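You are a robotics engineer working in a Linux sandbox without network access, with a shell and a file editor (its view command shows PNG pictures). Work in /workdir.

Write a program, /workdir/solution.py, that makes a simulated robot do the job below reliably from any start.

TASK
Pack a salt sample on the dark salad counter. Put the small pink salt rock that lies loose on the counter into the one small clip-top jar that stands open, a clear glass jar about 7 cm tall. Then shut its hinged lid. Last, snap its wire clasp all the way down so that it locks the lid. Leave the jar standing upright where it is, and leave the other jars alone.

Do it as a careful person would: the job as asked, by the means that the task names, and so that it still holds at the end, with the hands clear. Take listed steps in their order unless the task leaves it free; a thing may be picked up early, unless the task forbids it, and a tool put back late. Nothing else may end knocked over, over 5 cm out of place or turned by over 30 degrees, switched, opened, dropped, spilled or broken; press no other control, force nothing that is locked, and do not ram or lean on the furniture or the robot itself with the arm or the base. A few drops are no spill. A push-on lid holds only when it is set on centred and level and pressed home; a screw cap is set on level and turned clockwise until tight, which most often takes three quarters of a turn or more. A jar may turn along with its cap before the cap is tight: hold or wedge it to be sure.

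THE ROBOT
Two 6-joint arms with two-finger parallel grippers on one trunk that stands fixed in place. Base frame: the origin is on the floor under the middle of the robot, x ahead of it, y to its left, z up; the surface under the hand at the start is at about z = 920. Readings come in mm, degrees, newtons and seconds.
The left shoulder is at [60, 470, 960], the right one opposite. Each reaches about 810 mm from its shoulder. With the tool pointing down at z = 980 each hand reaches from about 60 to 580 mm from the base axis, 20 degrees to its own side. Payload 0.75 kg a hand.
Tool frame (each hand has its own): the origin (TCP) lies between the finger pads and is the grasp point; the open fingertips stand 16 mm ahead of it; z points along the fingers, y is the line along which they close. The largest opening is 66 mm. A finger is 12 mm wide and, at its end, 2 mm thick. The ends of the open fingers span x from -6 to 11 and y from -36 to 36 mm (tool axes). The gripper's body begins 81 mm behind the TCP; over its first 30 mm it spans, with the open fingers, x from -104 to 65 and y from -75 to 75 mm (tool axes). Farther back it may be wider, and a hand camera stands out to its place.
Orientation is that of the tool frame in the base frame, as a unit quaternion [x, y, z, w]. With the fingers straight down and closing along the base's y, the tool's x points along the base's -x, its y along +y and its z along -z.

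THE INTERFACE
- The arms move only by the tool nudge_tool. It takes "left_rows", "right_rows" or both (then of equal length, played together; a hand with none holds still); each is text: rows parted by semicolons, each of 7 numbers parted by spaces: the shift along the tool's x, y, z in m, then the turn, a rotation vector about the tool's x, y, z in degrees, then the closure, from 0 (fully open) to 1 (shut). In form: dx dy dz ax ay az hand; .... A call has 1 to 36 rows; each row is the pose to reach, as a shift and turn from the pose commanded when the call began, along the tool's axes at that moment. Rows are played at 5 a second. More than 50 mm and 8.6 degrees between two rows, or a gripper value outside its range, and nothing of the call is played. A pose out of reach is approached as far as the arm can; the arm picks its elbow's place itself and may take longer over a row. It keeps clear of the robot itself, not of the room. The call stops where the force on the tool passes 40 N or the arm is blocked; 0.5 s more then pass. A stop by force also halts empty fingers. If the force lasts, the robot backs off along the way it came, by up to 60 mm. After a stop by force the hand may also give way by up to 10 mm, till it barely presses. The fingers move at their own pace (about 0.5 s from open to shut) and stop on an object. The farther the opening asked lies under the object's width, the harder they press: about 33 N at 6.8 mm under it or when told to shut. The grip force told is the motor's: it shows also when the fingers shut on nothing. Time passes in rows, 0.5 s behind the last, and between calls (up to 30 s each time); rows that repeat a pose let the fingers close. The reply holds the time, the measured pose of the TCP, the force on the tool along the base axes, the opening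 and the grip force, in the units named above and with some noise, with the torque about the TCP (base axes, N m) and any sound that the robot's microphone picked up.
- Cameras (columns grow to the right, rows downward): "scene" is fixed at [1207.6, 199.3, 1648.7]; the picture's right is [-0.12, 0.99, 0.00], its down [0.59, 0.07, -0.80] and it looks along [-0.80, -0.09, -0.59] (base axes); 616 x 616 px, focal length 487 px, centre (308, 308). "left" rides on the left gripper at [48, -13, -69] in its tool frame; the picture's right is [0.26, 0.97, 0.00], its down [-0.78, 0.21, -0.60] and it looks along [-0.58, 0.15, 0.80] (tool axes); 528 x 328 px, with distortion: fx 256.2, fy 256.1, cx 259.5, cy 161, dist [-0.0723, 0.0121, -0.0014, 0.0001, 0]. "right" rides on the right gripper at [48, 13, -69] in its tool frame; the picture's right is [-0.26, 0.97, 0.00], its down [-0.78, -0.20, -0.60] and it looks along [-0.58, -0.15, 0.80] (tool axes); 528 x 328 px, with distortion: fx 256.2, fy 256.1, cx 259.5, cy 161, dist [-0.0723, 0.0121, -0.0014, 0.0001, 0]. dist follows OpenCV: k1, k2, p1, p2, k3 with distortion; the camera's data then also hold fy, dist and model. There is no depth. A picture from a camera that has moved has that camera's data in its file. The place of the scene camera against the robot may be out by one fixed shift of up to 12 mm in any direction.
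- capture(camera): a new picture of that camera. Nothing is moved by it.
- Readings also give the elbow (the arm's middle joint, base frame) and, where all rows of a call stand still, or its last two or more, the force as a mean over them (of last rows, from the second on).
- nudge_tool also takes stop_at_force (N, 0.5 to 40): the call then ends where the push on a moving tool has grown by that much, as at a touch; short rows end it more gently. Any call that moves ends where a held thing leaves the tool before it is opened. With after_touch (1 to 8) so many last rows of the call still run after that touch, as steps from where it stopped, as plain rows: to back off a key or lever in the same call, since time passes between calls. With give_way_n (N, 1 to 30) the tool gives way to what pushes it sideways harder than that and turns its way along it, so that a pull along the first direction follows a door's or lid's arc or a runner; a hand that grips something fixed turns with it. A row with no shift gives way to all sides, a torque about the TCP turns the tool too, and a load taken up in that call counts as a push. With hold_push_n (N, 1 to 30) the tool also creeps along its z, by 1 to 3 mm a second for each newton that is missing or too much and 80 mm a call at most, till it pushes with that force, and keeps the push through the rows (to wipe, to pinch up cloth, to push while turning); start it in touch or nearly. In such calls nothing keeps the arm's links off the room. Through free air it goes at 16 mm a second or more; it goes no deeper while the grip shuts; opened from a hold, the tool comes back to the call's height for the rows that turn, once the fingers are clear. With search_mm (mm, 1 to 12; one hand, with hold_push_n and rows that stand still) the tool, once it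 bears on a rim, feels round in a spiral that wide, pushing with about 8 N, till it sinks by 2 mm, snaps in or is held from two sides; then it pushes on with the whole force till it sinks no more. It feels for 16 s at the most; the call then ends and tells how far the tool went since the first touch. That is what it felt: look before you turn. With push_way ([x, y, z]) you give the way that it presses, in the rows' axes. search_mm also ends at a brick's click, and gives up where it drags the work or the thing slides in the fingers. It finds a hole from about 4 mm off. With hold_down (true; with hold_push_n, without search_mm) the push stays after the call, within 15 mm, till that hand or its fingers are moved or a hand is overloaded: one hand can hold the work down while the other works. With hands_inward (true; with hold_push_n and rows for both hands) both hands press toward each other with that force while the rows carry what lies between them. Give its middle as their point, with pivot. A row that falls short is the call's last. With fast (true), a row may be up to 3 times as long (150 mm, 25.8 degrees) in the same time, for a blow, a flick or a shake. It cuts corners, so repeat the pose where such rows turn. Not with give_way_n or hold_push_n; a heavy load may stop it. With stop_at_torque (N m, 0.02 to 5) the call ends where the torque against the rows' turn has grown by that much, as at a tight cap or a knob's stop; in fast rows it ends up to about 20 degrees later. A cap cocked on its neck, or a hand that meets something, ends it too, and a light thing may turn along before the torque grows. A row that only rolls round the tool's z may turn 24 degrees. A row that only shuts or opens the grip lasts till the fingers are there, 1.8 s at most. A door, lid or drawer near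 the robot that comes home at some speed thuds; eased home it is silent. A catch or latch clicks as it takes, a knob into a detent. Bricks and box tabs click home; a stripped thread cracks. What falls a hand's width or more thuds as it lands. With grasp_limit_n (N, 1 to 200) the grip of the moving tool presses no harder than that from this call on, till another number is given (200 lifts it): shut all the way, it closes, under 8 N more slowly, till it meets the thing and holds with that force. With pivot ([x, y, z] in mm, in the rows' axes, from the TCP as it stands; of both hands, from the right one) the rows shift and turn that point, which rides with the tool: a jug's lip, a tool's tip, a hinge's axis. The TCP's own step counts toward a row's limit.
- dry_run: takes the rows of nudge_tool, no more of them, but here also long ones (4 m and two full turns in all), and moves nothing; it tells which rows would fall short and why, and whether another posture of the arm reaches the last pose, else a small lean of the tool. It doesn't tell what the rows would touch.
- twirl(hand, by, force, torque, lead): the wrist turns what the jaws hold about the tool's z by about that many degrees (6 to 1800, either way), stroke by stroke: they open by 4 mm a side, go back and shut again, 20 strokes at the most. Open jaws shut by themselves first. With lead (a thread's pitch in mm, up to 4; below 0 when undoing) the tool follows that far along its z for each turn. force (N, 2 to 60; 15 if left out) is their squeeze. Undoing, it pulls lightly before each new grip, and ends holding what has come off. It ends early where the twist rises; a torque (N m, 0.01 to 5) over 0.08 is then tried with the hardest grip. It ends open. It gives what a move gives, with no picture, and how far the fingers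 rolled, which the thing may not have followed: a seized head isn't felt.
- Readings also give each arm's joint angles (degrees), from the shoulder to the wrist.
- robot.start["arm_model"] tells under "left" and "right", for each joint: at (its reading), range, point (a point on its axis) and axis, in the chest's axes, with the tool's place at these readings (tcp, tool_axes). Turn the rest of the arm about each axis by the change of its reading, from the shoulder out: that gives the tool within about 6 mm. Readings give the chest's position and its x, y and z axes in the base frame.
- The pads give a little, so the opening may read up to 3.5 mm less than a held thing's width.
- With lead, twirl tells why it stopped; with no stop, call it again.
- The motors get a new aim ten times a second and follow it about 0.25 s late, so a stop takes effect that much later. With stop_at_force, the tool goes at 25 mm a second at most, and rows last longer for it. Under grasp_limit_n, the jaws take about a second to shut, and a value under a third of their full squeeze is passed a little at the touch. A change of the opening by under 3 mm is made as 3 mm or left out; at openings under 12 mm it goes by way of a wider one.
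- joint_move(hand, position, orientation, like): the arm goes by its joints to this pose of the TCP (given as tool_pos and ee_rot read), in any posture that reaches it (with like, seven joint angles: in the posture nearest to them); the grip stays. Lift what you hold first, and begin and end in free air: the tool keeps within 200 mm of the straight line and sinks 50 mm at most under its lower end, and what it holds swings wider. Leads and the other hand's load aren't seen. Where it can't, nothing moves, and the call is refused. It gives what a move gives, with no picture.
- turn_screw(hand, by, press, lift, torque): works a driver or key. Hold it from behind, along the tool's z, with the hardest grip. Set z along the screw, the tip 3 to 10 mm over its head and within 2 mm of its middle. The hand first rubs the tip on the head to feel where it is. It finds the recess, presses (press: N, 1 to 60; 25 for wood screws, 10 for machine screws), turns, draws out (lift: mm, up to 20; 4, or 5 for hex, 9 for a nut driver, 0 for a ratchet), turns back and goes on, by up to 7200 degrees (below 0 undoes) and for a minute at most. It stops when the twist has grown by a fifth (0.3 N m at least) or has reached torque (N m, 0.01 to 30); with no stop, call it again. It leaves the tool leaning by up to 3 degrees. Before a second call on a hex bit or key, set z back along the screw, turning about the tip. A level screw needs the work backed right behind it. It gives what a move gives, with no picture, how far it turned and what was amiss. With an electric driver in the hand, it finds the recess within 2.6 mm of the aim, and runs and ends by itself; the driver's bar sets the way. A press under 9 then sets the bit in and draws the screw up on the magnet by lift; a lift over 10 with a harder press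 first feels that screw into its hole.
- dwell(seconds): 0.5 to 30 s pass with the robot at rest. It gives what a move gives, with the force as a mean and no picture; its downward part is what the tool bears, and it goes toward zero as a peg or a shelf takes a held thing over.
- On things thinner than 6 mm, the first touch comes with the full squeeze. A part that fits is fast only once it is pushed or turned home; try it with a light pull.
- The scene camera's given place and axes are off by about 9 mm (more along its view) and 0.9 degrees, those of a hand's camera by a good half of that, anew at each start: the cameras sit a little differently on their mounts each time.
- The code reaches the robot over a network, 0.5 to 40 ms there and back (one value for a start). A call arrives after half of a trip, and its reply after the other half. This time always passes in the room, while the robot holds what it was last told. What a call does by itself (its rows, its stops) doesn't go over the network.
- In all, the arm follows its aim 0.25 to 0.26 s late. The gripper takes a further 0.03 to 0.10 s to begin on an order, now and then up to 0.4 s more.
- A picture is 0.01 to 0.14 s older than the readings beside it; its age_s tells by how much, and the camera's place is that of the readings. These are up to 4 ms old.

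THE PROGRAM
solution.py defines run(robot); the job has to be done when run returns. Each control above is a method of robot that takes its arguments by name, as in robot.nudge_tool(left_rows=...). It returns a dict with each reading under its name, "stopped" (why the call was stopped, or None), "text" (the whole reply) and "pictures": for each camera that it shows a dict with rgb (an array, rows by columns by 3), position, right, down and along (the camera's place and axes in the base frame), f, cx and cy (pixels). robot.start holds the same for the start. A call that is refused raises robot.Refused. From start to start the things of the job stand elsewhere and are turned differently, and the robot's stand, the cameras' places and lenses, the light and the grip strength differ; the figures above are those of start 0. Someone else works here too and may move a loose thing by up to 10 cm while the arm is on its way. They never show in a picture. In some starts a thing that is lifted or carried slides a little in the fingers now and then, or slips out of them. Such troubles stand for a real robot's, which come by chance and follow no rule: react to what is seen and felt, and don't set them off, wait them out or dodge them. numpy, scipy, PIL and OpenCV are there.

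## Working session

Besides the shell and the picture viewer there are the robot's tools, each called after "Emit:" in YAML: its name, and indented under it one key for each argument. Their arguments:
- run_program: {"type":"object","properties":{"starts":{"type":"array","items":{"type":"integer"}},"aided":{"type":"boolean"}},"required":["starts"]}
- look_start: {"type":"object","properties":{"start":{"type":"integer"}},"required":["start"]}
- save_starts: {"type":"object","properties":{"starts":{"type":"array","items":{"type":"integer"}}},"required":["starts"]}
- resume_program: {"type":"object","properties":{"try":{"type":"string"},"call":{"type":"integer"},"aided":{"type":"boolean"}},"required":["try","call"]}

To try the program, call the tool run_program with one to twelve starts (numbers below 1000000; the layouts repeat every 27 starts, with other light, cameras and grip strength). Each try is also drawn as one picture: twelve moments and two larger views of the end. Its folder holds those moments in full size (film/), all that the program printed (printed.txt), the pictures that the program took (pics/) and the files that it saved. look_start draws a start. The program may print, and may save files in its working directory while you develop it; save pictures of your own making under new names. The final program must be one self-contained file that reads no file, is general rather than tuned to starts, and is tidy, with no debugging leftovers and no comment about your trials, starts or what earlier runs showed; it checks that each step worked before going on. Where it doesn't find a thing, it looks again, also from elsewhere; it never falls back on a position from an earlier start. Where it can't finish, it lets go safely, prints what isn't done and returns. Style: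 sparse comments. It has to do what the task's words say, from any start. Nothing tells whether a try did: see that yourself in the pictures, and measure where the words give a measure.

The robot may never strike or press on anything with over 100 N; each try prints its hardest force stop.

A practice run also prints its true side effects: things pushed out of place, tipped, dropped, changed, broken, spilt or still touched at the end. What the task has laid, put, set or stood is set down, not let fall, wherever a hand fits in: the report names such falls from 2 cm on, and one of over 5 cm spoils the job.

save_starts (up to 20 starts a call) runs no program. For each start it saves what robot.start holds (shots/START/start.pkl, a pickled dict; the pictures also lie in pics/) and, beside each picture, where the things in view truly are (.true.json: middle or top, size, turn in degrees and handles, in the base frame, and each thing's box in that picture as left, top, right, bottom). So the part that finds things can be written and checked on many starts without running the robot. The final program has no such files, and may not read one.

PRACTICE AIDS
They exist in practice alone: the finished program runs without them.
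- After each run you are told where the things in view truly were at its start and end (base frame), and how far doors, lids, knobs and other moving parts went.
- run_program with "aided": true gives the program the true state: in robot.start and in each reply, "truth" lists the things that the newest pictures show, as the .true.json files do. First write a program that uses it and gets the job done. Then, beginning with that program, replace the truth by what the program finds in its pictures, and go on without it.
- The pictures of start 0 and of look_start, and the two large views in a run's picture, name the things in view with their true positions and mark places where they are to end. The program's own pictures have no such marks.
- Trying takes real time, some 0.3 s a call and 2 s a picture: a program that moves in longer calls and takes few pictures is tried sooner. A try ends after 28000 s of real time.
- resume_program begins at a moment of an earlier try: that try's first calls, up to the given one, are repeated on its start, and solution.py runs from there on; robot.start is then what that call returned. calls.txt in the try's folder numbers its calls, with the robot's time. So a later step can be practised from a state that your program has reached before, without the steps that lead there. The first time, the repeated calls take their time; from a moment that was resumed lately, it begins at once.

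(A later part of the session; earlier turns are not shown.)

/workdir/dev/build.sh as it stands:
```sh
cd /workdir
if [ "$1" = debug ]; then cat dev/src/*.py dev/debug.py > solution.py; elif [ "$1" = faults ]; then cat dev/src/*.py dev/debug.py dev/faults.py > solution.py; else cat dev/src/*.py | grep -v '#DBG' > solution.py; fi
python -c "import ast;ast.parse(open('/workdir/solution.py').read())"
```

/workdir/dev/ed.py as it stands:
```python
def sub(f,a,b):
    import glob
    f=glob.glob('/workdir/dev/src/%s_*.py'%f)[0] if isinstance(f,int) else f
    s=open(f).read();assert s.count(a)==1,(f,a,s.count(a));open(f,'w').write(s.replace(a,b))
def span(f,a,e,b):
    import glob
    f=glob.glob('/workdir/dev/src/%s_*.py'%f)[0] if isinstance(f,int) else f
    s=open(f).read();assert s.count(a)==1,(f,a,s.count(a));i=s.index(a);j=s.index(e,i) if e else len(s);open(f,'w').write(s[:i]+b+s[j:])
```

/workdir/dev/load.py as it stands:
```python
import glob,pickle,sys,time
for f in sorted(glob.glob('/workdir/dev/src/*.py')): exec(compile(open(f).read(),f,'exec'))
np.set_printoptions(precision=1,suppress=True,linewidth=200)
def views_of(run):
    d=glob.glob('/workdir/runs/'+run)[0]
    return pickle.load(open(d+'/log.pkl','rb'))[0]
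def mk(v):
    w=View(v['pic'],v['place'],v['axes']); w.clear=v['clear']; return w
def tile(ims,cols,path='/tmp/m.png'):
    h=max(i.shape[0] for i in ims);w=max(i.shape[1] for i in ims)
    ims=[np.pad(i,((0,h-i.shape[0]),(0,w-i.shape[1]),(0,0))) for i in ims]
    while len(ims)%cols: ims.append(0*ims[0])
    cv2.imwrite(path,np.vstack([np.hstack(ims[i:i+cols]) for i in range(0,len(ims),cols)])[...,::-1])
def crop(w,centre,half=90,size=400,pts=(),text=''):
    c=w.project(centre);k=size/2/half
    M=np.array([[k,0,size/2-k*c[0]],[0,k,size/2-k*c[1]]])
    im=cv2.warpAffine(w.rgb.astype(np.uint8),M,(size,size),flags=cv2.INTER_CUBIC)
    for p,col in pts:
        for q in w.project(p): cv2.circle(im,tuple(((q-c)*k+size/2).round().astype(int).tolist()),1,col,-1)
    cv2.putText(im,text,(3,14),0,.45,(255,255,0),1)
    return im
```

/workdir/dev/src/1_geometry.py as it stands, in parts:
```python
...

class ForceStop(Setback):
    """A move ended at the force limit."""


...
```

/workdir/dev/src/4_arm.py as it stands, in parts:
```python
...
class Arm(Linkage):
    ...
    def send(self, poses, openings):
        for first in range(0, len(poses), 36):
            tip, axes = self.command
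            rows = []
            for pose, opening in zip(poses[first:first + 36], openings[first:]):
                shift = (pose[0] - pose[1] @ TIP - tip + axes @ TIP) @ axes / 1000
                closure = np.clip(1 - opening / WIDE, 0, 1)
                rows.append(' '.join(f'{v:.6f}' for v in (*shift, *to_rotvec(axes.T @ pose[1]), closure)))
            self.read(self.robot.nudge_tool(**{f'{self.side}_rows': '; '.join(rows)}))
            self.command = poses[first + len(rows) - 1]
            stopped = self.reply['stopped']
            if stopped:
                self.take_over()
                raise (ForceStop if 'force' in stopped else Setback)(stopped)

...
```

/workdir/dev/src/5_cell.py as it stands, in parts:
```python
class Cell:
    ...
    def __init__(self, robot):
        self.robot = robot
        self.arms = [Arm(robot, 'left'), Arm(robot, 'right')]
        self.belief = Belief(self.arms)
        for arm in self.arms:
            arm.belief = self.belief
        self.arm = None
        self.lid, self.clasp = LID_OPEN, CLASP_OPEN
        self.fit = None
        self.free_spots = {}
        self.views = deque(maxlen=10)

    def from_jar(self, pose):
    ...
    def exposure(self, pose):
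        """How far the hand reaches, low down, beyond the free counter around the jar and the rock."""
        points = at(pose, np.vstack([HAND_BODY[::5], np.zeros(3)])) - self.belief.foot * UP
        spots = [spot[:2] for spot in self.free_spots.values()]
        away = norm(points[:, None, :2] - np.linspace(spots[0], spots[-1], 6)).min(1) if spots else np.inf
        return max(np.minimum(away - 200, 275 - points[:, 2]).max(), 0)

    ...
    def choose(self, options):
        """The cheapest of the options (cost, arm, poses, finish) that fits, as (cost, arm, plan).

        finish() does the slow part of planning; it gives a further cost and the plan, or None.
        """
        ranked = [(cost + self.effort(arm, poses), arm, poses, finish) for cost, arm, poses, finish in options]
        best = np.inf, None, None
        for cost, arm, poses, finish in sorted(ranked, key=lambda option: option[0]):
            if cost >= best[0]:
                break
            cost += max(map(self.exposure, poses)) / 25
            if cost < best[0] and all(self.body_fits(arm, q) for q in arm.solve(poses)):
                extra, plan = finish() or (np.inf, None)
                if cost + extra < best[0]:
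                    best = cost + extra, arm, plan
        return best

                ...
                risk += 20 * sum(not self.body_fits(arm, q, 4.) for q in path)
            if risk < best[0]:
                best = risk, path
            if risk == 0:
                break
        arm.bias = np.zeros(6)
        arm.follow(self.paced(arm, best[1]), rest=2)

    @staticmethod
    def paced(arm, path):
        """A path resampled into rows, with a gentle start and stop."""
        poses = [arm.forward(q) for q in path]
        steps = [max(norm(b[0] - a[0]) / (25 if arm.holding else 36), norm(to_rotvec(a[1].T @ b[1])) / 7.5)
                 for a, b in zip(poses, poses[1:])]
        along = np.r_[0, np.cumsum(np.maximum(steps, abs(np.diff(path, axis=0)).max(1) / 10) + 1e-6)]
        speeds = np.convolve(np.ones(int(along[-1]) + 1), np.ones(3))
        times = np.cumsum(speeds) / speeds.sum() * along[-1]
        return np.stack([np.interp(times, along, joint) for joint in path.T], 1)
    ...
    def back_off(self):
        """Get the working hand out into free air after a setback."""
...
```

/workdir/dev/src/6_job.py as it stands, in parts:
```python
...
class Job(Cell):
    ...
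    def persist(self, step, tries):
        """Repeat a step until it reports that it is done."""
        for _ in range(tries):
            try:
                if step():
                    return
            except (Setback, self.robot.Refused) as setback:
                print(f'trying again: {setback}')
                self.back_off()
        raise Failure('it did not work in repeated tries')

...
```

View /tmp/m.png

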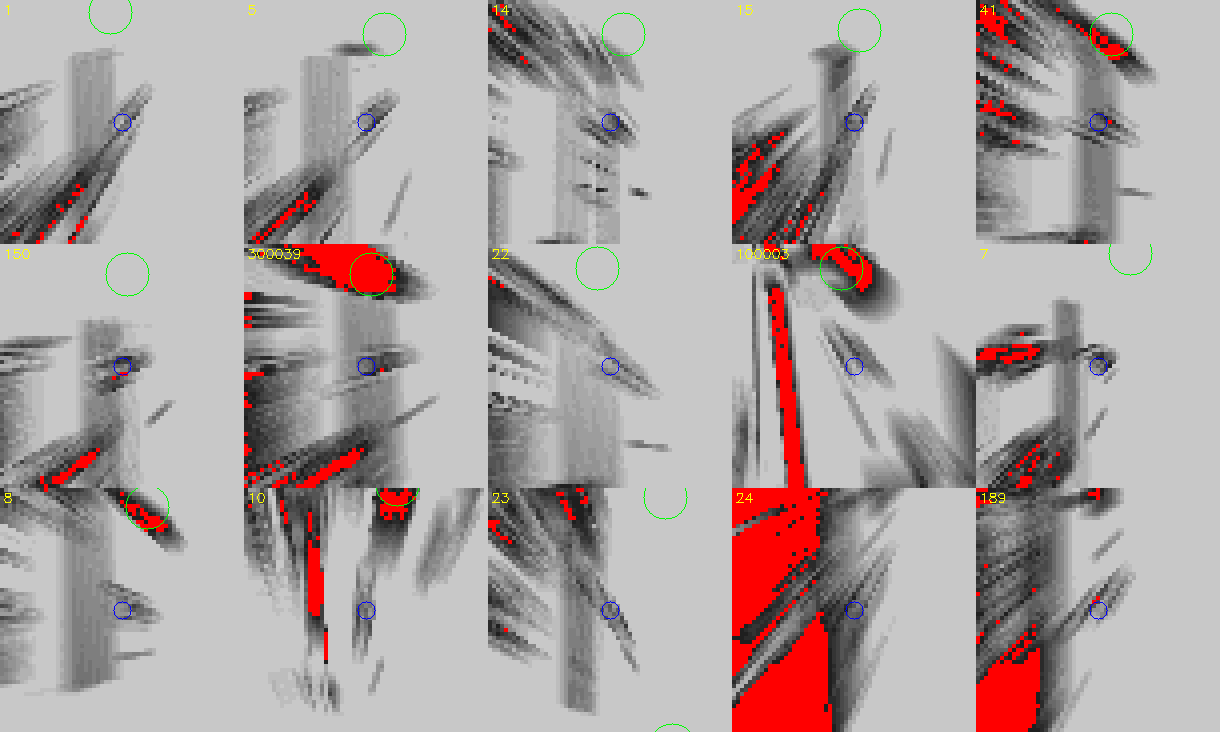

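```bash
cd /workdir && PYTHONPATH=dev python - <<'EOF'
from ed import *
sub(1,'''class ForceStop(Setback):
    """A move ended at the force limit."""
''','''class Stop(Setback):
    """A move was cut short."""


class ForceStop(Stop):
    """A move ended at the force limit."""
''')
sub(4,"in stopped else Setback)(stopped)","in stopped else Stop)(stopped)")
sub(5,"        self.free_spots = {}\n","        self.free_spots = {}\n        self.wariness = 1\n")
sub(5,"cost += max(map(self.exposure, poses)) / 25","cost += self.wariness * max(map(self.exposure, poses)) / 25")
sub(5,'''    @staticmethod
    def still_holding''','''    def recover(self, setback):
        """Back off; after a bump away from the free counter, keep the hand closer in from then on."""
        print(f'trying again: {setback}')
        if isinstance(setback, Stop) and self.arm and self.exposure(self.arm.pose) > 30:
            self.wariness += 3
        self.back_off()

    @staticmethod
    def still_holding''')
sub(6,"""                print(f'trying again: {setback}')
                self.back_off()
        raise""","""                self.recover(setback)
        raise""")
sub(6,"""            print(f'trying again: {setback}')
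            self.back_off()
""","""            self.recover(setback)
""")
EOF
echo FIRST; ls shots | LIMIT=3 xargs -n 160 -P 2 python dev/t_sweep.py > /tmp/first.txt;  awk -F'|' '{split($2,a," "); if (a[1]<40) print $1 $2}' /tmp/first.txt | cut -c1-100; echo SURVEY; cat dev/variants.txt | SURVEY=1 LIMIT=14 xargs -n 23 -P 2 python dev/t_sweep.py | awk -F'|' '{split($2,a," "); if (a[1]<45) print}' | cut -c1-140
```

```text
FIRST
2957 L14 start 176 rows 49   27 r:look_at_jar/look/travel#3
SURVEY
41 L14 start 148 rows 175  | 22 r:use/park/travel#12 | 28 r:look_at_jar/look/travel#11 | 56 r:survey/park/travel#1
108 L0 start 60 rows 144  | 38 r:survey/travel#7 | 40 r:survey/travel#8
189 L0 start 92 rows 157  | 38 r:survey/travel#7
15 L15 start 159 rows 186  | 22 r:use/park/travel#12 | 34 r:look_at_jar/look/travel#11
```

```bash
cd /workdir && sh dev/build.sh && cp solution.py dev/bak/v058_clean.py && awk 'length>120' solution.py | wc -l; grep -c "#" solution.py
```

```text
0
0
```

Emit:
run_program:
  starts: [300039]

```text
start 300039: the program ran to its end; ended at 202 s after 102 calls; force stops 0; side effects: none; picture: runs/059_start300039/film.png
truly, at the start (base frame, mm): small pink salt rock middle [521.0, 184.0, 943.0], turned -47.0 degrees; clip-top jar middle [419.0, -33.0, 964.0], turned 14.0 degrees; clip-top jar lid middle [404.0, 26.0, 1029.0], turned to 125.0 degrees (shut 0.0, open 125.0); clip-top jar clasp middle [434.0, -89.0, 966.0], turned to 100.0 degrees (shut 0.0, open 100.0); big cork lid middle [440.0, -377.0, 1137.0], turned 87.0 degrees; clump of cucumber slices middle [409.0, -415.0, 1029.0], turned -39.0 degrees; clump of cucumber slices middle [391.0, -369.0, 1029.0], turned -99.0 degrees; clump of cucumber slices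 middle [395.0, -397.0, 991.0], turned -66.0 degrees; clump of cucumber slices middle [458.0, -424.0, 1029.0], turned 21.0 degrees; clump of cucumber slices middle [435.0, -426.0, 991.0], turned -6.0 degrees; big pickle jar middle [440.0, -377.0, 1028.0], turned 87.0 degrees; clump of cucumber slices middle [423.0, -330.0, 1029.0], turned -159.0 degrees; clump of cucumber slices middle [400.0, -347.0, 991.0], turned -126.0 degrees; clump of cucumber slices middle [413.0, -419.0, 953.0], turned -33.0 degrees; clump of cucumber slices middle [390.0, -374.0, 953.0], turned -93.0 degrees; clump of cucumber slices middle [490.0, -385.0, 1029.0], turned 81.0 degrees
truly, at the end (base frame, mm): small pink salt rock middle [429.0, -47.0, 948.0], turned 66.0 degrees; clip-top jar middle [421.0, -35.0, 964.0], turned 13.0 degrees; clip-top jar lid middle [421.0, -35.0, 1007.0], turned to -0.0 degrees (shut 0.0, open 125.0); clip-top jar clasp middle [431.0, -76.0, 995.0], turned to 0.0 degrees (shut 0.0, open 100.0); big cork lid middle [440.0, -377.0, 1137.0], turned 87.0 degrees; clump of cucumber slices middle [391.0, -369.0, 1029.0], turned -99.0 degrees; clump of cucumber slices middle [409.0, -415.0, 1029.0], turned -39.0 degrees; clump of cucumber slices middle [395.0, -397.0, 991.0], turned -66.0 degrees; clump of cucumber slices middle [423.0, -330.0, 1029.0], turned -159.0 degrees; clump of cucumber slices middle [458.0, -424.0, 1029.0], turned 21.0 degrees; clump of cucumber slices middle [400.0, -347.0, 991.0], turned -126.0 degrees; big pickle jar middle [440.0, -377.0, 1028.0], turned 87.0 degrees; clump of cucumber slices middle [435.0, -426.0, 991.0], turned -6.0 degrees; clump of cucumber slices middle [472.0, -338.0, 1029.0], turned 141.0 degrees; clump of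 cucumber slices middle [490.0, -385.0, 1029.0], turned 81.0 degrees; clump of cucumber slices middle [390.0, -374.0, 953.0], turned -93.0 degrees
truly, parts that move: clip-top jar lid turns from 0 (shut) to 125 (open) degrees: 125 at the start, -0 to 125 on the way, -0 at the end; clip-top jar clasp turns from 0 (shut) to 100 (open) degrees: 100 at the start, -0 to 100 on the way, 0 at the end
```

Emit:
run_program:
  starts: [558176,961913,498702,783452,625127,450631,439317,460817,475951,932081,739571,814017]

```text
start 558176: the program ran to its end; ended at 286 s after 131 calls; force stops 0; side effects: none; picture: runs/060_start558176/film.png
truly, at the start (base frame, mm): small pink salt rock middle [585.0, 369.0, 932.0], turned 172.0 degrees; clip-top jar middle [512.0, -20.0, 953.0], turned -5.0 degrees; clip-top jar lid middle [517.0, 41.0, 1018.0], turned to 125.0 degrees (shut 0.0, open 125.0); clip-top jar clasp middle [506.0, -77.0, 955.0], turned to 100.0 degrees (shut 0.0, open 100.0); clump of cucumber slices middle [551.0, -389.0, 1018.0], turned -38.0 degrees; clump of cucumber slices middle [532.0, -343.0, 1018.0], turned -98.0 degrees; big cork lid middle [582.0, -349.0, 1126.0], turned 88.0 degrees; clump of cucumber slices middle [537.0, -371.0, 980.0], turned -65.0 degrees; clump of cucumber slices middle [541.0, -321.0, 980.0], turned -125.0 degrees; clump of cucumber slices middle [578.0, -399.0, 980.0], turned -5.0 degrees; clump of cucumber slices middle [532.0, -348.0, 942.0], turned -92.0 degrees; clump of cucumber slices middle [601.0, -396.0, 1018.0], turned 22.0 degrees; clump of cucumber slices middle [556.0, -392.0, 942.0], turned -32.0 degrees; big pickle jar middle [582.0, -349.0, 1017.0], turned 88.0 degrees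; clump of cucumber slices middle [631.0, -356.0, 1018.0], turned 82.0 degrees; clump of cucumber slices middle [612.0, -310.0, 1018.0], turned 142.0 degrees
truly, at the end (base frame, mm): small pink salt rock middle [501.0, -26.0, 935.0], turned 132.0 degrees; clip-top jar middle [513.0, -22.0, 953.0], turned -6.0 degrees; clip-top jar lid middle [513.0, -22.0, 996.0], turned to -0.0 degrees (shut 0.0, open 125.0); clip-top jar clasp middle [509.0, -63.0, 984.0], turned to 0.0 degrees (shut 0.0, open 100.0); big cork lid middle [582.0, -349.0, 1126.0], turned 88.0 degrees; clump of cucumber slices middle [532.0, -343.0, 1018.0], turned -98.0 degrees; clump of cucumber slices middle [551.0, -389.0, 1018.0], turned -38.0 degrees; clump of cucumber slices middle [537.0, -371.0, 980.0], turned -65.0 degrees; clump of cucumber slices middle [541.0, -321.0, 980.0], turned -125.0 degrees; clump of cucumber slices middle [563.0, -303.0, 1018.0], turned -158.0 degrees; clump of cucumber slices middle [601.0, -396.0, 1018.0], turned 22.0 degrees; clump of cucumber slices middle [532.0, -348.0, 942.0], turned -92.0 degrees; clump of cucumber slices middle [578.0, -399.0, 980.0], turned -5.0 degrees; big pickle jar middle [582.0, -349.0, 1017.0], turned 88.0 degrees; clump of cucumber slices middle [556.0, -392.0, 942.0], turned -32.0 degrees; clump of cucumber slices middle [612.0, -310.0, 1018.0], turned 142.0 degrees
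truly, parts that move: clip-top jar lid turns from 0 (shut) to 125 (open) degrees: 125 at the start, -0 to 125 on the way, -0 at the end; clip-top jar clasp turns from 0 (shut) to 100 (open) degrees: 100 at the start, -0 to 100 on the way, 0 at the end; iced tea dispenser lid turns from 0 (shut) to 125 (open) degrees: -0 at the start, -0 to -0 on the way, -0 at the end

start 961913: the program ran to its end; ended at 205 s after 109 calls; force stops 0; side effects: none; picture: runs/060_start961913/film.png
truly, at the start (base frame, mm): small pink salt rock middle [484.0, 47.0, 937.0], turned 178.0 degrees; clip-top jar middle [405.0, -100.0, 959.0], turned 84.0 degrees; clip-top jar lid middle [344.0, -94.0, 1024.0], turned to 125.0 degrees (shut 0.0, open 125.0); clip-top jar clasp middle [462.0, -106.0, 961.0], turned to 100.0 degrees (shut 0.0, open 100.0); clump of cucumber slices middle [472.0, -540.0, 1024.0], turned -102.0 degrees; clump of cucumber slices middle [482.0, -519.0, 986.0], turned -129.0 degrees; big cork lid middle [520.0, -550.0, 1132.0], turned 84.0 degrees; clump of cucumber slices middle [500.0, -504.0, 948.0], turned -156.0 degrees; clump of cucumber slices middle [554.0, -513.0, 1024.0], turned 138.0 degrees
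truly, at the end (base frame, mm): small pink salt rock middle [400.0, -89.0, 942.0], turned 79.0 degrees; clip-top jar middle [406.0, -94.0, 959.0], turned 84.0 degrees; clip-top jar lid middle [406.0, -94.0, 1002.0], turned to -0.0 degrees (shut 0.0, open 125.0); clip-top jar clasp middle [448.0, -98.0, 990.0], turned to 0.0 degrees (shut 0.0, open 100.0); big cork lid middle [520.0, -550.0, 1132.0], turned 84.0 degrees; clump of cucumber slices middle [472.0, -540.0, 1024.0], turned -102.0 degrees; clump of cucumber slices middle [505.0, -503.0, 1024.0], turned -162.0 degrees; clump of cucumber slices middle [482.0, -519.0, 986.0], turned -129.0 degrees; clump of cucumber slices middle [487.0, -587.0, 1024.0], turned -42.0 degrees; clump of cucumber slices middle [474.0, -568.0, 986.0], turned -69.0 degrees; big pickle jar middle [520.0, -550.0, 1023.0], turned 84.0 degrees; clump of cucumber slices middle [554.0, -513.0, 1024.0], turned 138.0 degrees; clump of cucumber slices middle [528.0, -501.0, 986.0], turned 171.0 degrees; clump of cucumber slices middle [471.0, -545.0, 948.0], turned -96.0 degrees; clump of cucumber slices middle [500.0, -504.0, 948.0], turned -156.0 degrees; clump of cucumber slices middle [512.0, -600.0, 986.0], turned -9.0 degrees
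truly, parts that move: clip-top jar lid turns from 0 (shut) to 125 (open) degrees: 125 at the start, -0 to 125 on the way, -0 at the end; clip-top jar clasp turns from 0 (shut) to 100 (open) degrees: 100 at the start, -0 to 100 on the way, 0 at the end

start 498702: the program ran to its end; ended at 244 s after 109 calls; force stops 0; side effects: none; picture: runs/060_start498702/film.png
truly, at the start (base frame, mm): small pink salt rock middle [702.0, 102.0, 928.0], turned 108.0 degrees; clip-top jar middle [574.0, -167.0, 949.0], turned 47.0 degrees; clip-top jar lid middle [529.0, -126.0, 1014.0], turned to 125.0 degrees (shut 0.0, open 125.0); clip-top jar clasp middle [617.0, -206.0, 951.0], turned to 100.0 degrees (shut 0.0, open 100.0); iced tea dispenser middle [721.0, 664.0, 1108.0], turned 96.0 degrees
truly, at the end (base frame, mm): small pink salt rock middle [575.0, -173.0, 931.0], turned -52.0 degrees; clip-top jar middle [570.0, -165.0, 949.0], turned 46.0 degrees; clip-top jar lid middle [570.0, -165.0, 992.0], turned to -0.0 degrees (shut 0.0, open 125.0); clip-top jar clasp middle [600.0, -194.0, 980.0], turned to 0.0 degrees (shut 0.0, open 100.0)
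truly, parts that move: clip-top jar lid turns from 0 (shut) to 125 (open) degrees: 125 at the start, -0 to 125 on the way, -0 at the end; clip-top jar clasp turns from 0 (shut) to 100 (open) degrees: 100 at the start, -0 to 100 on the way, 0 at the end

start 783452: the program ran to its end; ended at 258 s after 123 calls; force stops 0; side effects: none; picture: runs/060_start783452/film.png
truly, at the start (base frame, mm): small pink salt rock middle [623.0, 6.0, 944.0], turned 138.0 degrees; clip-top jar middle [514.0, -17.0, 965.0], turned -147.0 degrees; clip-top jar lid middle [547.0, -68.0, 1030.0], turned to 125.0 degrees (shut 0.0, open 125.0); clip-top jar clasp middle [483.0, 31.0, 967.0], turned to 100.0 degrees (shut 0.0, open 100.0); clump of cucumber slices middle [570.0, -616.0, 1030.0], turned -97.0 degrees; clump of cucumber slices middle [600.0, -576.0, 1030.0], turned -157.0 degrees; clump of cucumber slices middle [578.0, -594.0, 992.0], turned -124.0 degrees; clump of cucumber slices middle [575.0, -644.0, 992.0], turned -64.0 degrees; clump of cucumber slices middle [570.0, -621.0, 954.0], turned -91.0 degrees; clump of cucumber slices middle [589.0, -662.0, 1030.0], turned -37.0 degrees; clump of cucumber slices middle [595.0, -578.0, 954.0], turned -151.0 degrees; clump of cucumber slices middle [623.0, -572.0, 992.0], turned 176.0 degrees; big pickle jar middle [620.0, -622.0, 1029.0], turned 89.0 degrees; clump of cucumber slices middle [650.0, -582.0, 1030.0], turned 143.0 degrees; clump of cucumber slices middle [594.0, -665.0, 954.0], turned -31.0 degrees; clump of cucumber slices middle [616.0, -672.0, 992.0], turned -4.0 degrees
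truly, at the end (base frame, mm): small pink salt rock middle [504.0, -12.0, 949.0], turned 158.0 degrees; clip-top jar middle [517.0, -19.0, 965.0], turned -147.0 degrees; clip-top jar lid middle [517.0, -19.0, 1008.0], turned to -0.0 degrees (shut 0.0, open 125.0); clip-top jar clasp middle [494.0, 17.0, 996.0], turned to 0.0 degrees (shut 0.0, open 100.0); clump of cucumber slices middle [570.0, -616.0, 1030.0], turned -97.0 degrees; big cork lid middle [620.0, -622.0, 1138.0], turned 89.0 degrees; clump of cucumber slices middle [600.0, -576.0, 1030.0], turned -157.0 degrees; clump of cucumber slices middle [578.0, -594.0, 992.0], turned -124.0 degrees; clump of cucumber slices middle [623.0, -572.0, 992.0], turned 176.0 degrees; clump of cucumber slices middle [570.0, -621.0, 954.0], turned -91.0 degrees; clump of cucumber slices middle [595.0, -578.0, 954.0], turned -151.0 degrees
truly, parts that move: clip-top jar lid turns from 0 (shut) to 125 (open) degrees: 125 at the start, -0 to 125 on the way, -0 at the end; clip-top jar clasp turns from 0 (shut) to 100 (open) degrees: 100 at the start, -0 to 100 on the way, 0 at the end

start 625127: the program ran to its end; ended at 286 s after 128 calls; force stops 0; side effects: none; picture: runs/060_start625127/film.png
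truly, at the start (base frame, mm): small pink salt rock middle [532.0, 30.0, 928.0], turned -125.0 degrees; clip-top jar middle [482.0, -106.0, 949.0], turned 133.0 degrees; clip-top jar lid middle [438.0, -147.0, 1014.0], turned to 125.0 degrees (shut 0.0, open 125.0); clip-top jar clasp middle [524.0, -66.0, 951.0], turned to 100.0 degrees (shut 0.0, open 100.0); iced tea dispenser lid middle [715.0, 408.0, 1260.0], turned to -0.0 degrees (shut 0.0, open 125.0); iced tea dispenser middle [744.0, 410.0, 1108.0], turned 94.0 degrees
truly, at the end (base frame, mm): small pink salt rock middle [467.0, -113.0, 933.0], turned -119.0 degrees; clip-top jar middle [482.0, -113.0, 949.0], turned 120.0 degrees; clip-top jar lid middle [482.0, -113.0, 992.0], turned to -0.0 degrees (shut 0.0, open 125.0); clip-top jar clasp middle [518.0, -92.0, 980.0], turned to 0.0 degrees (shut 0.0, open 100.0); clump of cucumber slices middle [641.0, -526.0, 1014.0], turned -92.0 degrees; big cork lid middle [691.0, -528.0, 1122.0], turned 94.0 degrees; iced tea dispenser lid middle [715.0, 408.0, 1260.0], turned to -0.0 degrees (shut 0.0, open 125.0)
truly, parts that move: clip-top jar lid turns from 0 (shut) to 125 (open) degrees: 125 at the start, -0 to 125 on the way, -0 at the end; clip-top jar clasp turns from 0 (shut) to 100 (open) degrees: 100 at the start, -0 to 100 on the way, 0 at the end; iced tea dispenser lid turns from 0 (shut) to 125 (open) degrees: -0 at the start, -0 to -0 on the way, -0 at the end

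start 450631: the program ran to its end; ended at 206 s after 100 calls; force stops 0; side effects: none; picture: runs/060_start450631/film.png
truly, at the start (base frame, mm): small pink salt rock middle [392.0, 222.0, 936.0], turned 143.0 degrees; clip-top jar middle [469.0, -21.0, 958.0], turned 2.0 degrees; clip-top jar lid middle [467.0, 40.0, 1023.0], turned to 125.0 degrees (shut 0.0, open 125.0); clip-top jar clasp middle [471.0, -78.0, 960.0], turned to 100.0 degrees (shut 0.0, open 100.0); big cork lid middle [424.0, -433.0, 1131.0], turned 87.0 degrees; clump of cucumber slices middle [375.0, -425.0, 1023.0], turned -99.0 degrees; clump of cucumber slices middle [393.0, -472.0, 1023.0], turned -39.0 degrees; clump of cucumber slices middle [379.0, -453.0, 985.0], turned -66.0 degrees; clump of cucumber slices middle [442.0, -480.0, 1023.0], turned 21.0 degrees; clump of cucumber slices middle [384.0, -404.0, 985.0], turned -126.0 degrees; big pickle jar middle [424.0, -433.0, 1022.0], turned 87.0 degrees; clump of cucumber slices middle [419.0, -483.0, 985.0], turned -6.0 degrees; clump of cucumber slices middle [456.0, -394.0, 1023.0], turned 141.0 degrees; clump of cucumber slices middle [474.0, -441.0, 1023.0], turned 81.0 degrees; clump of cucumber slices middle [375.0, -431.0, 947.0], turned -93.0 degrees; clump of cucumber slices middle [397.0, -475.0, 947.0], turned -33.0 degrees
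truly, at the end (base frame, mm): small pink salt rock middle [483.0, -25.0, 940.0], turned 7.0 degrees; clip-top jar middle [471.0, -23.0, 958.0], turned 2.0 degrees; clip-top jar lid middle [471.0, -23.0, 1001.0], turned to -0.0 degrees (shut 0.0, open 125.0); clip-top jar clasp middle [472.0, -65.0, 989.0], turned to 0.0 degrees (shut 0.0, open 100.0); big cork lid middle [424.0, -433.0, 1131.0], turned 87.0 degrees; clump of cucumber slices middle [375.0, -425.0, 1023.0], turned -99.0 degrees; clump of cucumber slices middle [393.0, -472.0, 1023.0], turned -39.0 degrees; clump of cucumber slices middle [407.0, -386.0, 1023.0], turned -159.0 degrees; clump of cucumber slices middle [379.0, -453.0, 985.0], turned -66.0 degrees; clump of cucumber slices middle [384.0, -404.0, 985.0], turned -126.0 degrees; clump of cucumber slices middle [442.0, -480.0, 1023.0], turned 21.0 degrees; big pickle jar middle [424.0, -433.0, 1022.0], turned 87.0 degrees; clump of cucumber slices middle [456.0, -394.0, 1023.0], turned 141.0 degrees; clump of cucumber slices middle [419.0, -483.0, 985.0], turned -6.0 degrees; clump of cucumber slices middle [430.0, -383.0, 985.0], turned 174.0 degrees; clump of cucumber slices middle [375.0, -431.0, 947.0], turned -93.0 degrees
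truly, parts that move: clip-top jar lid turns from 0 (shut) to 125 (open) degrees: 125 at the start, -0 to 125 on the way, -0 at the end; clip-top jar clasp turns from 0 (shut) to 100 (open) degrees: 100 at the start, -0 to 100 on the way, 0 at the end

start 439317: the program ran to its end; ended at 186 s after 100 calls; force stops 0; side effects: none; picture: runs/060_start439317/film.png
truly, at the start (base frame, mm): small pink salt rock middle [496.0, 96.0, 941.0], turned 100.0 degrees; clip-top jar middle [510.0, 290.0, 962.0], turned 88.0 degrees; clip-top jar lid middle [450.0, 293.0, 1027.0], turned to 125.0 degrees (shut 0.0, open 125.0); clip-top jar clasp middle [568.0, 288.0, 964.0], turned to 100.0 degrees (shut 0.0, open 100.0); iced tea dispenser clasp middle [465.0, -371.0, 1261.0], turned to 0.0 degrees (shut 0.0, open 100.0); iced tea dispenser middle [513.0, -371.0, 1121.0], turned -90.0 degrees; iced tea dispenser lid middle [541.0, -371.0, 1273.0], turned to -0.0 degrees (shut 0.0, open 125.0); wooden block middle [541.0, -371.0, 951.0], turned -90.0 degrees
truly, at the end (base frame, mm): small pink salt rock middle [494.0, 280.0, 946.0], turned 144.0 degrees; clip-top jar middle [506.0, 289.0, 962.0], turned 89.0 degrees; clip-top jar lid middle [506.0, 289.0, 1005.0], turned to -0.0 degrees (shut 0.0, open 125.0); clip-top jar clasp middle [548.0, 289.0, 993.0], turned to 0.0 degrees (shut 0.0, open 100.0); iced tea dispenser clasp middle [465.0, -371.0, 1261.0], turned to 0.0 degrees (shut 0.0, open 100.0); iced tea dispenser tap middle [393.0, -371.0, 1042.0], turned to 0.0 degrees (shut 0.0, open 90.0); iced tea dispenser lid middle [541.0, -371.0, 1273.0], turned to -0.0 degrees (shut 0.0, open 125.0); iced tea dispenser middle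 [513.0, -371.0, 1121.0], turned -90.0 degrees; wooden block middle [541.0, -371.0, 951.0], turned -90.0 degrees
truly, parts that move: clip-top jar lid turns from 0 (shut) to 125 (open) degrees: 125 at the start, -0 to 125 on the way, -0 at the end; clip-top jar clasp turns from 0 (shut) to 100 (open) degrees: 100 at the start, -0 to 100 on the way, 0 at the end; iced tea dispenser clasp turns from 0 (shut) to 100 (open) degrees: 0 at the start, 0 to 0 on the way, 0 at the end; iced tea dispenser lid turns from 0 (shut) to 125 (open) degrees: -0 at the start, -0 to -0 on the way, -0 at the end; iced tea dispenser tap turns from 0 (shut) to 90 (open) degrees: 0 at the start, 0 to 0 on the way, 0 at the end

start 460817: the program ran to its end; ended at 201 s after 100 calls; force stops 0; side effects: none; picture: runs/060_start460817/film.png
truly, at the start (base frame, mm): small pink salt rock middle [446.0, 251.0, 930.0], turned 71.0 degrees; clip-top jar middle [468.0, 71.0, 951.0], turned -162.0 degrees; clip-top jar lid middle [487.0, 13.0, 1016.0], turned to 125.0 degrees (shut 0.0, open 125.0); clip-top jar clasp middle [451.0, 126.0, 953.0], turned to 100.0 degrees (shut 0.0, open 100.0); clump of cucumber slices middle [530.0, -353.0, 1016.0], turned -40.0 degrees; clump of cucumber slices middle [512.0, -306.0, 1016.0], turned -100.0 degrees; big cork lid middle [562.0, -314.0, 1124.0], turned 86.0 degrees; clump of cucumber slices middle [516.0, -334.0, 978.0], turned -67.0 degrees; clump of cucumber slices middle [556.0, -364.0, 978.0], turned -7.0 degrees; clump of cucumber slices middle [579.0, -361.0, 1016.0], turned 20.0 degrees; clump of cucumber slices middle [534.0, -356.0, 940.0], turned -34.0 degrees; clump of cucumber slices middle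 [522.0, -285.0, 978.0], turned -127.0 degrees; clump of cucumber slices middle [512.0, -311.0, 940.0], turned -94.0 degrees; big pickle jar middle [562.0, -314.0, 1015.0], turned 86.0 degrees; clump of cucumber slices middle [544.0, -267.0, 1016.0], turned -160.0 degrees; clump of cucumber slices middle [611.0, -323.0, 1016.0], turned 80.0 degrees
truly, at the end (base frame, mm): small pink salt rock middle [462.0, 70.0, 933.0], turned 124.0 degrees; clip-top jar middle [468.0, 69.0, 951.0], turned -166.0 degrees; clip-top jar lid middle [468.0, 69.0, 994.0], turned to -0.0 degrees (shut 0.0, open 125.0); clip-top jar clasp middle [458.0, 110.0, 982.0], turned to 0.0 degrees (shut 0.0, open 100.0); big cork lid middle [562.0, -314.0, 1124.0], turned 86.0 degrees; clump of cucumber slices middle [530.0, -353.0, 1016.0], turned -40.0 degrees; clump of cucumber slices middle [512.0, -306.0, 1016.0], turned -100.0 degrees; clump of cucumber slices middle [516.0, -334.0, 978.0], turned -67.0 degrees; clump of cucumber slices middle [579.0, -361.0, 1016.0], turned 20.0 degrees; clump of cucumber slices middle [522.0, -285.0, 978.0], turned -127.0 degrees; clump of cucumber slices middle [544.0, -267.0, 1016.0], turned -160.0 degrees; clump of cucumber slices middle [556.0, -364.0, 978.0], turned -7.0 degrees; big pickle jar middle [562.0, -314.0, 1015.0], turned 86.0 degrees; clump of cucumber slices middle [512.0, -311.0, 940.0], turned -94.0 degrees; clump of cucumber slices middle [534.0, -356.0, 940.0], turned -34.0 degrees; clump of cucumber slices middle [611.0, -323.0, 1016.0], turned 80.0 degrees
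truly, parts that move: clip-top jar lid turns from 0 (shut) to 125 (open) degrees: 125 at the start, -0 to 125 on the way, -0 at the end; clip-top jar clasp turns from 0 (shut) to 100 (open) degrees: 100 at the start, -0 to 100 on the way, 0 at the end

start 475951: the program ran to its end; ended at 263 s after 128 calls; force stops 0; side effects: none; picture: runs/060_start475951/film.png
truly, at the start (base frame, mm): small pink salt rock middle [579.0, 213.0, 934.0], turned 47.0 degrees; clip-top jar middle [509.0, -85.0, 955.0], turned -120.0 degrees; clip-top jar lid middle [561.0, -116.0, 1020.0], turned to 125.0 degrees (shut 0.0, open 125.0); clip-top jar clasp middle [459.0, -56.0, 957.0], turned to 100.0 degrees (shut 0.0, open 100.0); clump of cucumber slices middle [447.0, -404.0, 1020.0], turned -161.0 degrees; clump of cucumber slices middle [414.0, -442.0, 1020.0], turned -101.0 degrees; big cork lid middle [463.0, -451.0, 1128.0], turned 85.0 degrees; clump of cucumber slices middle [424.0, -420.0, 982.0], turned -128.0 degrees; clump of cucumber slices middle [470.0, -402.0, 982.0], turned 172.0 degrees; clump of cucumber slices middle [496.0, -414.0, 1020.0], turned 139.0 degrees; clump of cucumber slices middle [442.0, -406.0, 944.0], turned -155.0 degrees; clump of cucumber slices middle [417.0, -470.0, 982.0], turned -68.0 degrees; big pickle jar middle [463.0, -451.0, 1019.0], turned 85.0 degrees; clump of cucumber slices middle [413.0, -447.0, 944.0], turned -95.0 degrees; clump of cucumber slices middle [430.0, -489.0, 1020.0], turned -41.0 degrees; clump of cucumber slices middle [492.0, -411.0, 944.0], turned 145.0 degrees
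truly, at the end (base frame, mm): small pink salt rock middle [508.0, -84.0, 939.0], turned -19.0 degrees; clip-top jar middle [507.0, -83.0, 955.0], turned -122.0 degrees; clip-top jar lid middle [507.0, -83.0, 998.0], turned to -0.0 degrees (shut 0.0, open 125.0); clip-top jar clasp middle [472.0, -61.0, 986.0], turned to 0.0 degrees (shut 0.0, open 100.0); big cork lid middle [463.0, -451.0, 1128.0], turned 85.0 degrees; clump of cucumber slices middle [414.0, -442.0, 1020.0], turned -101.0 degrees; clump of cucumber slices middle [430.0, -489.0, 1020.0], turned -41.0 degrees; clump of cucumber slices middle [447.0, -404.0, 1020.0], turned -161.0 degrees; clump of cucumber slices middle [417.0, -470.0, 982.0], turned -68.0 degrees; clump of cucumber slices middle [424.0, -420.0, 982.0], turned -128.0 degrees; big pickle jar middle [463.0, -451.0, 1019.0], turned 85.0 degrees; clump of cucumber slices middle [479.0, -499.0, 1020.0], turned 19.0 degrees; clump of cucumber slices middle [496.0, -414.0, 1020.0], turned 139.0 degrees; clump of cucumber slices middle [456.0, -501.0, 982.0], turned -8.0 degrees; clump of cucumber slices middle [470.0, -402.0, 982.0], turned 172.0 degrees; clump of cucumber slices middle [413.0, -447.0, 944.0], turned -95.0 degrees
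truly, parts that move: clip-top jar lid turns from 0 (shut) to 125 (open) degrees: 125 at the start, -0 to 125 on the way, -0 at the end; clip-top jar clasp turns from 0 (shut) to 100 (open) degrees: 100 at the start, -0 to 100 on the way, 0 at the end

start 932081: the program ran to its end; ended at 289 s after 143 calls; force stops 0; side effects: none; picture: runs/060_start932081/film.png
truly, at the start (base frame, mm): small pink salt rock middle [532.0, 181.0, 941.0], turned -98.0 degrees; clip-top jar middle [450.0, -72.0, 963.0], turned 45.0 degrees; clip-top jar lid middle [407.0, -28.0, 1028.0], turned to 125.0 degrees (shut 0.0, open 125.0); clip-top jar clasp middle [490.0, -113.0, 965.0], turned to 100.0 degrees (shut 0.0, open 100.0); clump of cucumber slices middle [480.0, -355.0, 1028.0], turned -156.0 degrees; big cork lid middle [500.0, -401.0, 1136.0], turned 90.0 degrees; clump of cucumber slices middle [450.0, -396.0, 1028.0], turned -96.0 degrees; clump of cucumber slices middle [458.0, -374.0, 990.0], turned -123.0 degrees; clump of cucumber slices middle [503.0, -351.0, 990.0], turned 177.0 degrees; clump of cucumber slices middle [529.0, -361.0, 1028.0], turned 144.0 degrees; clump of cucumber slices middle [475.0, -358.0, 952.0], turned -150.0 degrees; big pickle jar middle [500.0, -401.0, 1027.0], turned 90.0 degrees; clump of cucumber slices middle [470.0, -441.0, 1028.0], turned -36.0 degrees; clump of cucumber slices middle [525.0, -358.0, 952.0], turned 150.0 degrees; clump of cucumber slices middle [549.0, -407.0, 1028.0], turned 84.0 degrees; clump of cucumber slices middle [520.0, -447.0, 1028.0], turned 24.0 degrees
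truly, at the end (base frame, mm): small pink salt rock middle [434.0, -76.0, 946.0], turned -85.0 degrees; clip-top jar middle [449.0, -72.0, 963.0], turned 50.0 degrees; clip-top jar lid middle [449.0, -72.0, 1005.0], turned to -0.0 degrees (shut 0.0, open 125.0); clip-top jar clasp middle [482.0, -99.0, 994.0], turned to 0.0 degrees (shut 0.0, open 100.0); big cork lid middle [500.0, -401.0, 1136.0], turned 90.0 degrees; clump of cucumber slices middle [450.0, -396.0, 1028.0], turned -96.0 degrees; clump of cucumber slices middle [470.0, -441.0, 1028.0], turned -36.0 degrees; clump of cucumber slices middle [480.0, -355.0, 1028.0], turned -156.0 degrees; clump of cucumber slices middle [455.0, -423.0, 990.0], turned -63.0 degrees; clump of cucumber slices middle [458.0, -374.0, 990.0], turned -123.0 degrees; big pickle jar middle [500.0, -401.0, 1027.0], turned 90.0 degrees; clump of cucumber slices middle [520.0, -447.0, 1028.0], turned 24.0 degrees; clump of cucumber slices middle [450.0, -401.0, 952.0], turned -90.0 degrees; clump of cucumber slices middle [497.0, -451.0, 990.0], turned -3.0 degrees; clump of cucumber slices middle [529.0, -361.0, 1028.0], turned 144.0 degrees; clump of cucumber slices middle [503.0, -351.0, 990.0], turned 177.0 degrees
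truly, parts that move: clip-top jar lid turns from 0 (shut) to 125 (open) degrees: 125 at the start, -0 to 125 on the way, -0 at the end; clip-top jar clasp turns from 0 (shut) to 100 (open) degrees: 100 at the start, -0 to 100 on the way, 0 at the end

start 739571: the program ran to its end; ended at 255 s after 121 calls; force stops 0; side effects: none; picture: runs/060_start739571/film.png
truly, at the start (base frame, mm): small pink salt rock middle [532.0, 181.0, 935.0], turned -98.0 degrees; clip-top jar middle [450.0, -72.0, 957.0], turned 45.0 degrees; clip-top jar lid middle [407.0, -28.0, 1022.0], turned to 125.0 degrees (shut 0.0, open 125.0); clip-top jar clasp middle [490.0, -113.0, 959.0], turned to 100.0 degrees (shut 0.0, open 100.0); clump of cucumber slices middle [480.0, -355.0, 1022.0], turned -156.0 degrees; big cork lid middle [500.0, -401.0, 1130.0], turned 90.0 degrees; clump of cucumber slices middle [458.0, -374.0, 984.0], turned -123.0 degrees; clump of cucumber slices middle [503.0, -351.0, 984.0], turned 177.0 degrees; clump of cucumber slices middle [529.0, -361.0, 1022.0], turned 144.0 degrees; clump of cucumber slices middle [475.0, -358.0, 946.0], turned -150.0 degrees; clump of cucumber slices middle [455.0, -423.0, 984.0], turned -63.0 degrees; big pickle jar middle [500.0, -401.0, 1021.0], turned 90.0 degrees; clump of cucumber slices middle [450.0, -401.0, 946.0], turned -90.0 degrees; clump of cucumber slices middle [525.0, -358.0, 946.0], turned 150.0 degrees; clump of cucumber slices middle [520.0, -447.0, 1022.0], turned 24.0 degrees; clump of cucumber slices middle [474.0, -444.0, 946.0], turned -30.0 degrees
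truly, at the end (base frame, mm): small pink salt rock middle [445.0, -82.0, 940.0], turned -46.0 degrees; clip-top jar middle [450.0, -69.0, 957.0], turned 46.0 degrees; clip-top jar lid middle [450.0, -69.0, 1000.0], turned to -0.0 degrees (shut 0.0, open 125.0); clip-top jar clasp middle [480.0, -98.0, 988.0], turned to 0.0 degrees (shut 0.0, open 100.0); big cork lid middle [500.0, -401.0, 1130.0], turned 90.0 degrees; clump of cucumber slices middle [450.0, -396.0, 1022.0], turned -96.0 degrees; clump of cucumber slices middle [470.0, -441.0, 1022.0], turned -36.0 degrees; clump of cucumber slices middle [480.0, -355.0, 1022.0], turned -156.0 degrees; clump of cucumber slices middle [455.0, -423.0, 984.0], turned -63.0 degrees; clump of cucumber slices middle [458.0, -374.0, 984.0], turned -123.0 degrees; clump of cucumber slices middle [520.0, -447.0, 1022.0], turned 24.0 degrees; big pickle jar middle [500.0, -401.0, 1021.0], turned 90.0 degrees; clump of cucumber slices middle [497.0, -451.0, 984.0], turned -3.0 degrees; clump of cucumber slices middle [450.0, -401.0, 946.0], turned -90.0 degrees; clump of cucumber slices middle [529.0, -361.0, 1022.0], turned 144.0 degrees; clump of cucumber slices middle [503.0, -351.0, 984.0], turned 177.0 degrees
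truly, parts that move: clip-top jar lid turns from 0 (shut) to 125 (open) degrees: 125 at the start, -0 to 125 on the way, -0 at the end; clip-top jar clasp turns from 0 (shut) to 100 (open) degrees: 100 at the start, -0 to 100 on the way, 0 at the end

start 814017: the program ran to its end; ended at 216 s after 102 calls; force stops 0; side effects: none; picture: runs/060_start814017/film.png
truly, at the start (base frame, mm): small pink salt rock middle [607.0, 247.0, 937.0], turned -68.0 degrees; clip-top jar middle [525.0, 72.0, 959.0], turned -161.0 degrees; clip-top jar lid middle [545.0, 14.0, 1024.0], turned to 125.0 degrees (shut 0.0, open 125.0); clip-top jar clasp middle [507.0, 126.0, 961.0], turned to 100.0 degrees (shut 0.0, open 100.0); clump of cucumber slices middle [637.0, -299.0, 1024.0], turned -89.0 degrees; clump of cucumber slices middle [662.0, -342.0, 1024.0], turned -29.0 degrees; clump of cucumber slices middle [645.0, -326.0, 986.0], turned -56.0 degrees; big cork lid middle [687.0, -298.0, 1132.0], turned 97.0 degrees; clump of cucumber slices middle [642.0, -276.0, 986.0], turned -116.0 degrees; clump of cucumber slices middle [637.0, -304.0, 948.0], turned -83.0 degrees; clump of cucumber slices middle [667.0, -344.0, 948.0], turned -23.0 degrees; clump of cucumber slices middle [690.0, -348.0, 986.0], turned 4.0 degrees; iced tea dispenser lid middle [652.0, 737.0, 1270.0], turned to -0.0 degrees (shut 0.0, open 125.0)
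truly, at the end (base frame, mm): small pink salt rock middle [537.0, 59.0, 942.0], turned 108.0 degrees; clip-top jar middle [527.0, 66.0, 959.0], turned -158.0 degrees; clip-top jar lid middle [527.0, 66.0, 1002.0], turned to -0.0 degrees (shut 0.0, open 125.0); clip-top jar clasp middle [512.0, 105.0, 990.0], turned to 0.0 degrees (shut 0.0, open 100.0); clump of cucumber slices middle [637.0, -299.0, 1024.0], turned -89.0 degrees; big cork lid middle [687.0, -298.0, 1132.0], turned 97.0 degrees; clump of cucumber slices middle [662.0, -342.0, 1024.0], turned -29.0 degrees
truly, parts that move: clip-top jar lid turns from 0 (shut) to 125 (open) degrees: 125 at the start, -0 to 125 on the way, -0 at the end; clip-top jar clasp turns from 0 (shut) to 100 (open) degrees: 100 at the start, -0 to 100 on the way, 0 at the end; iced tea dispenser lid turns from 0 (shut) to 125 (open) degrees: -0 at the start, -0 to -0 on the way, -0 at the end
```

```bash
cd /workdir; cmp solution.py runs/060_start814017/solution.py && echo same; cat runs/059*/printed.txt runs/060*/printed.txt | wc -c; grep -nE "DBG|truth|pickle|open\(" solution.py; python -c "
import cv2
i=cv2.imread('runs/060_start625127/film.png');cv2.imwrite('/tmp/m.png',i[600:])"
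```

```text
same
0
```

View /tmp/m.png

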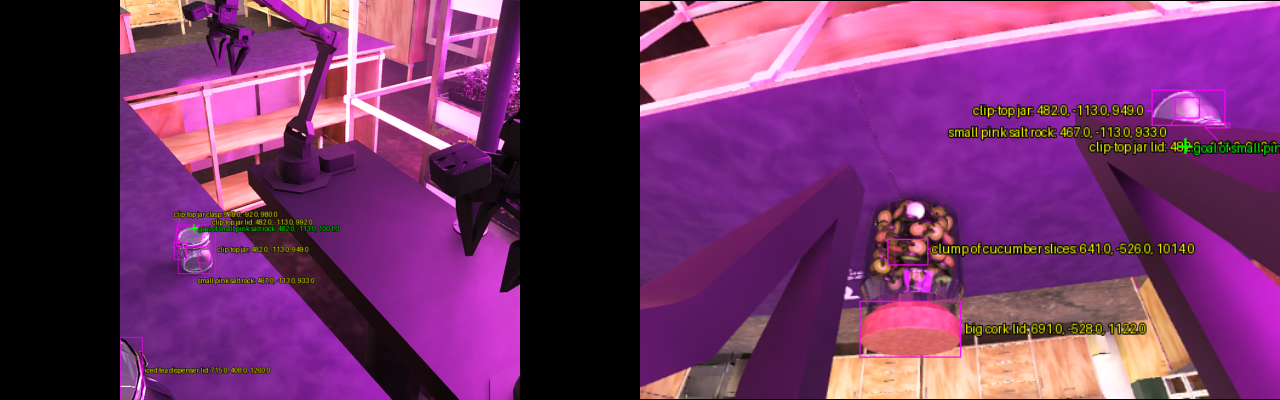

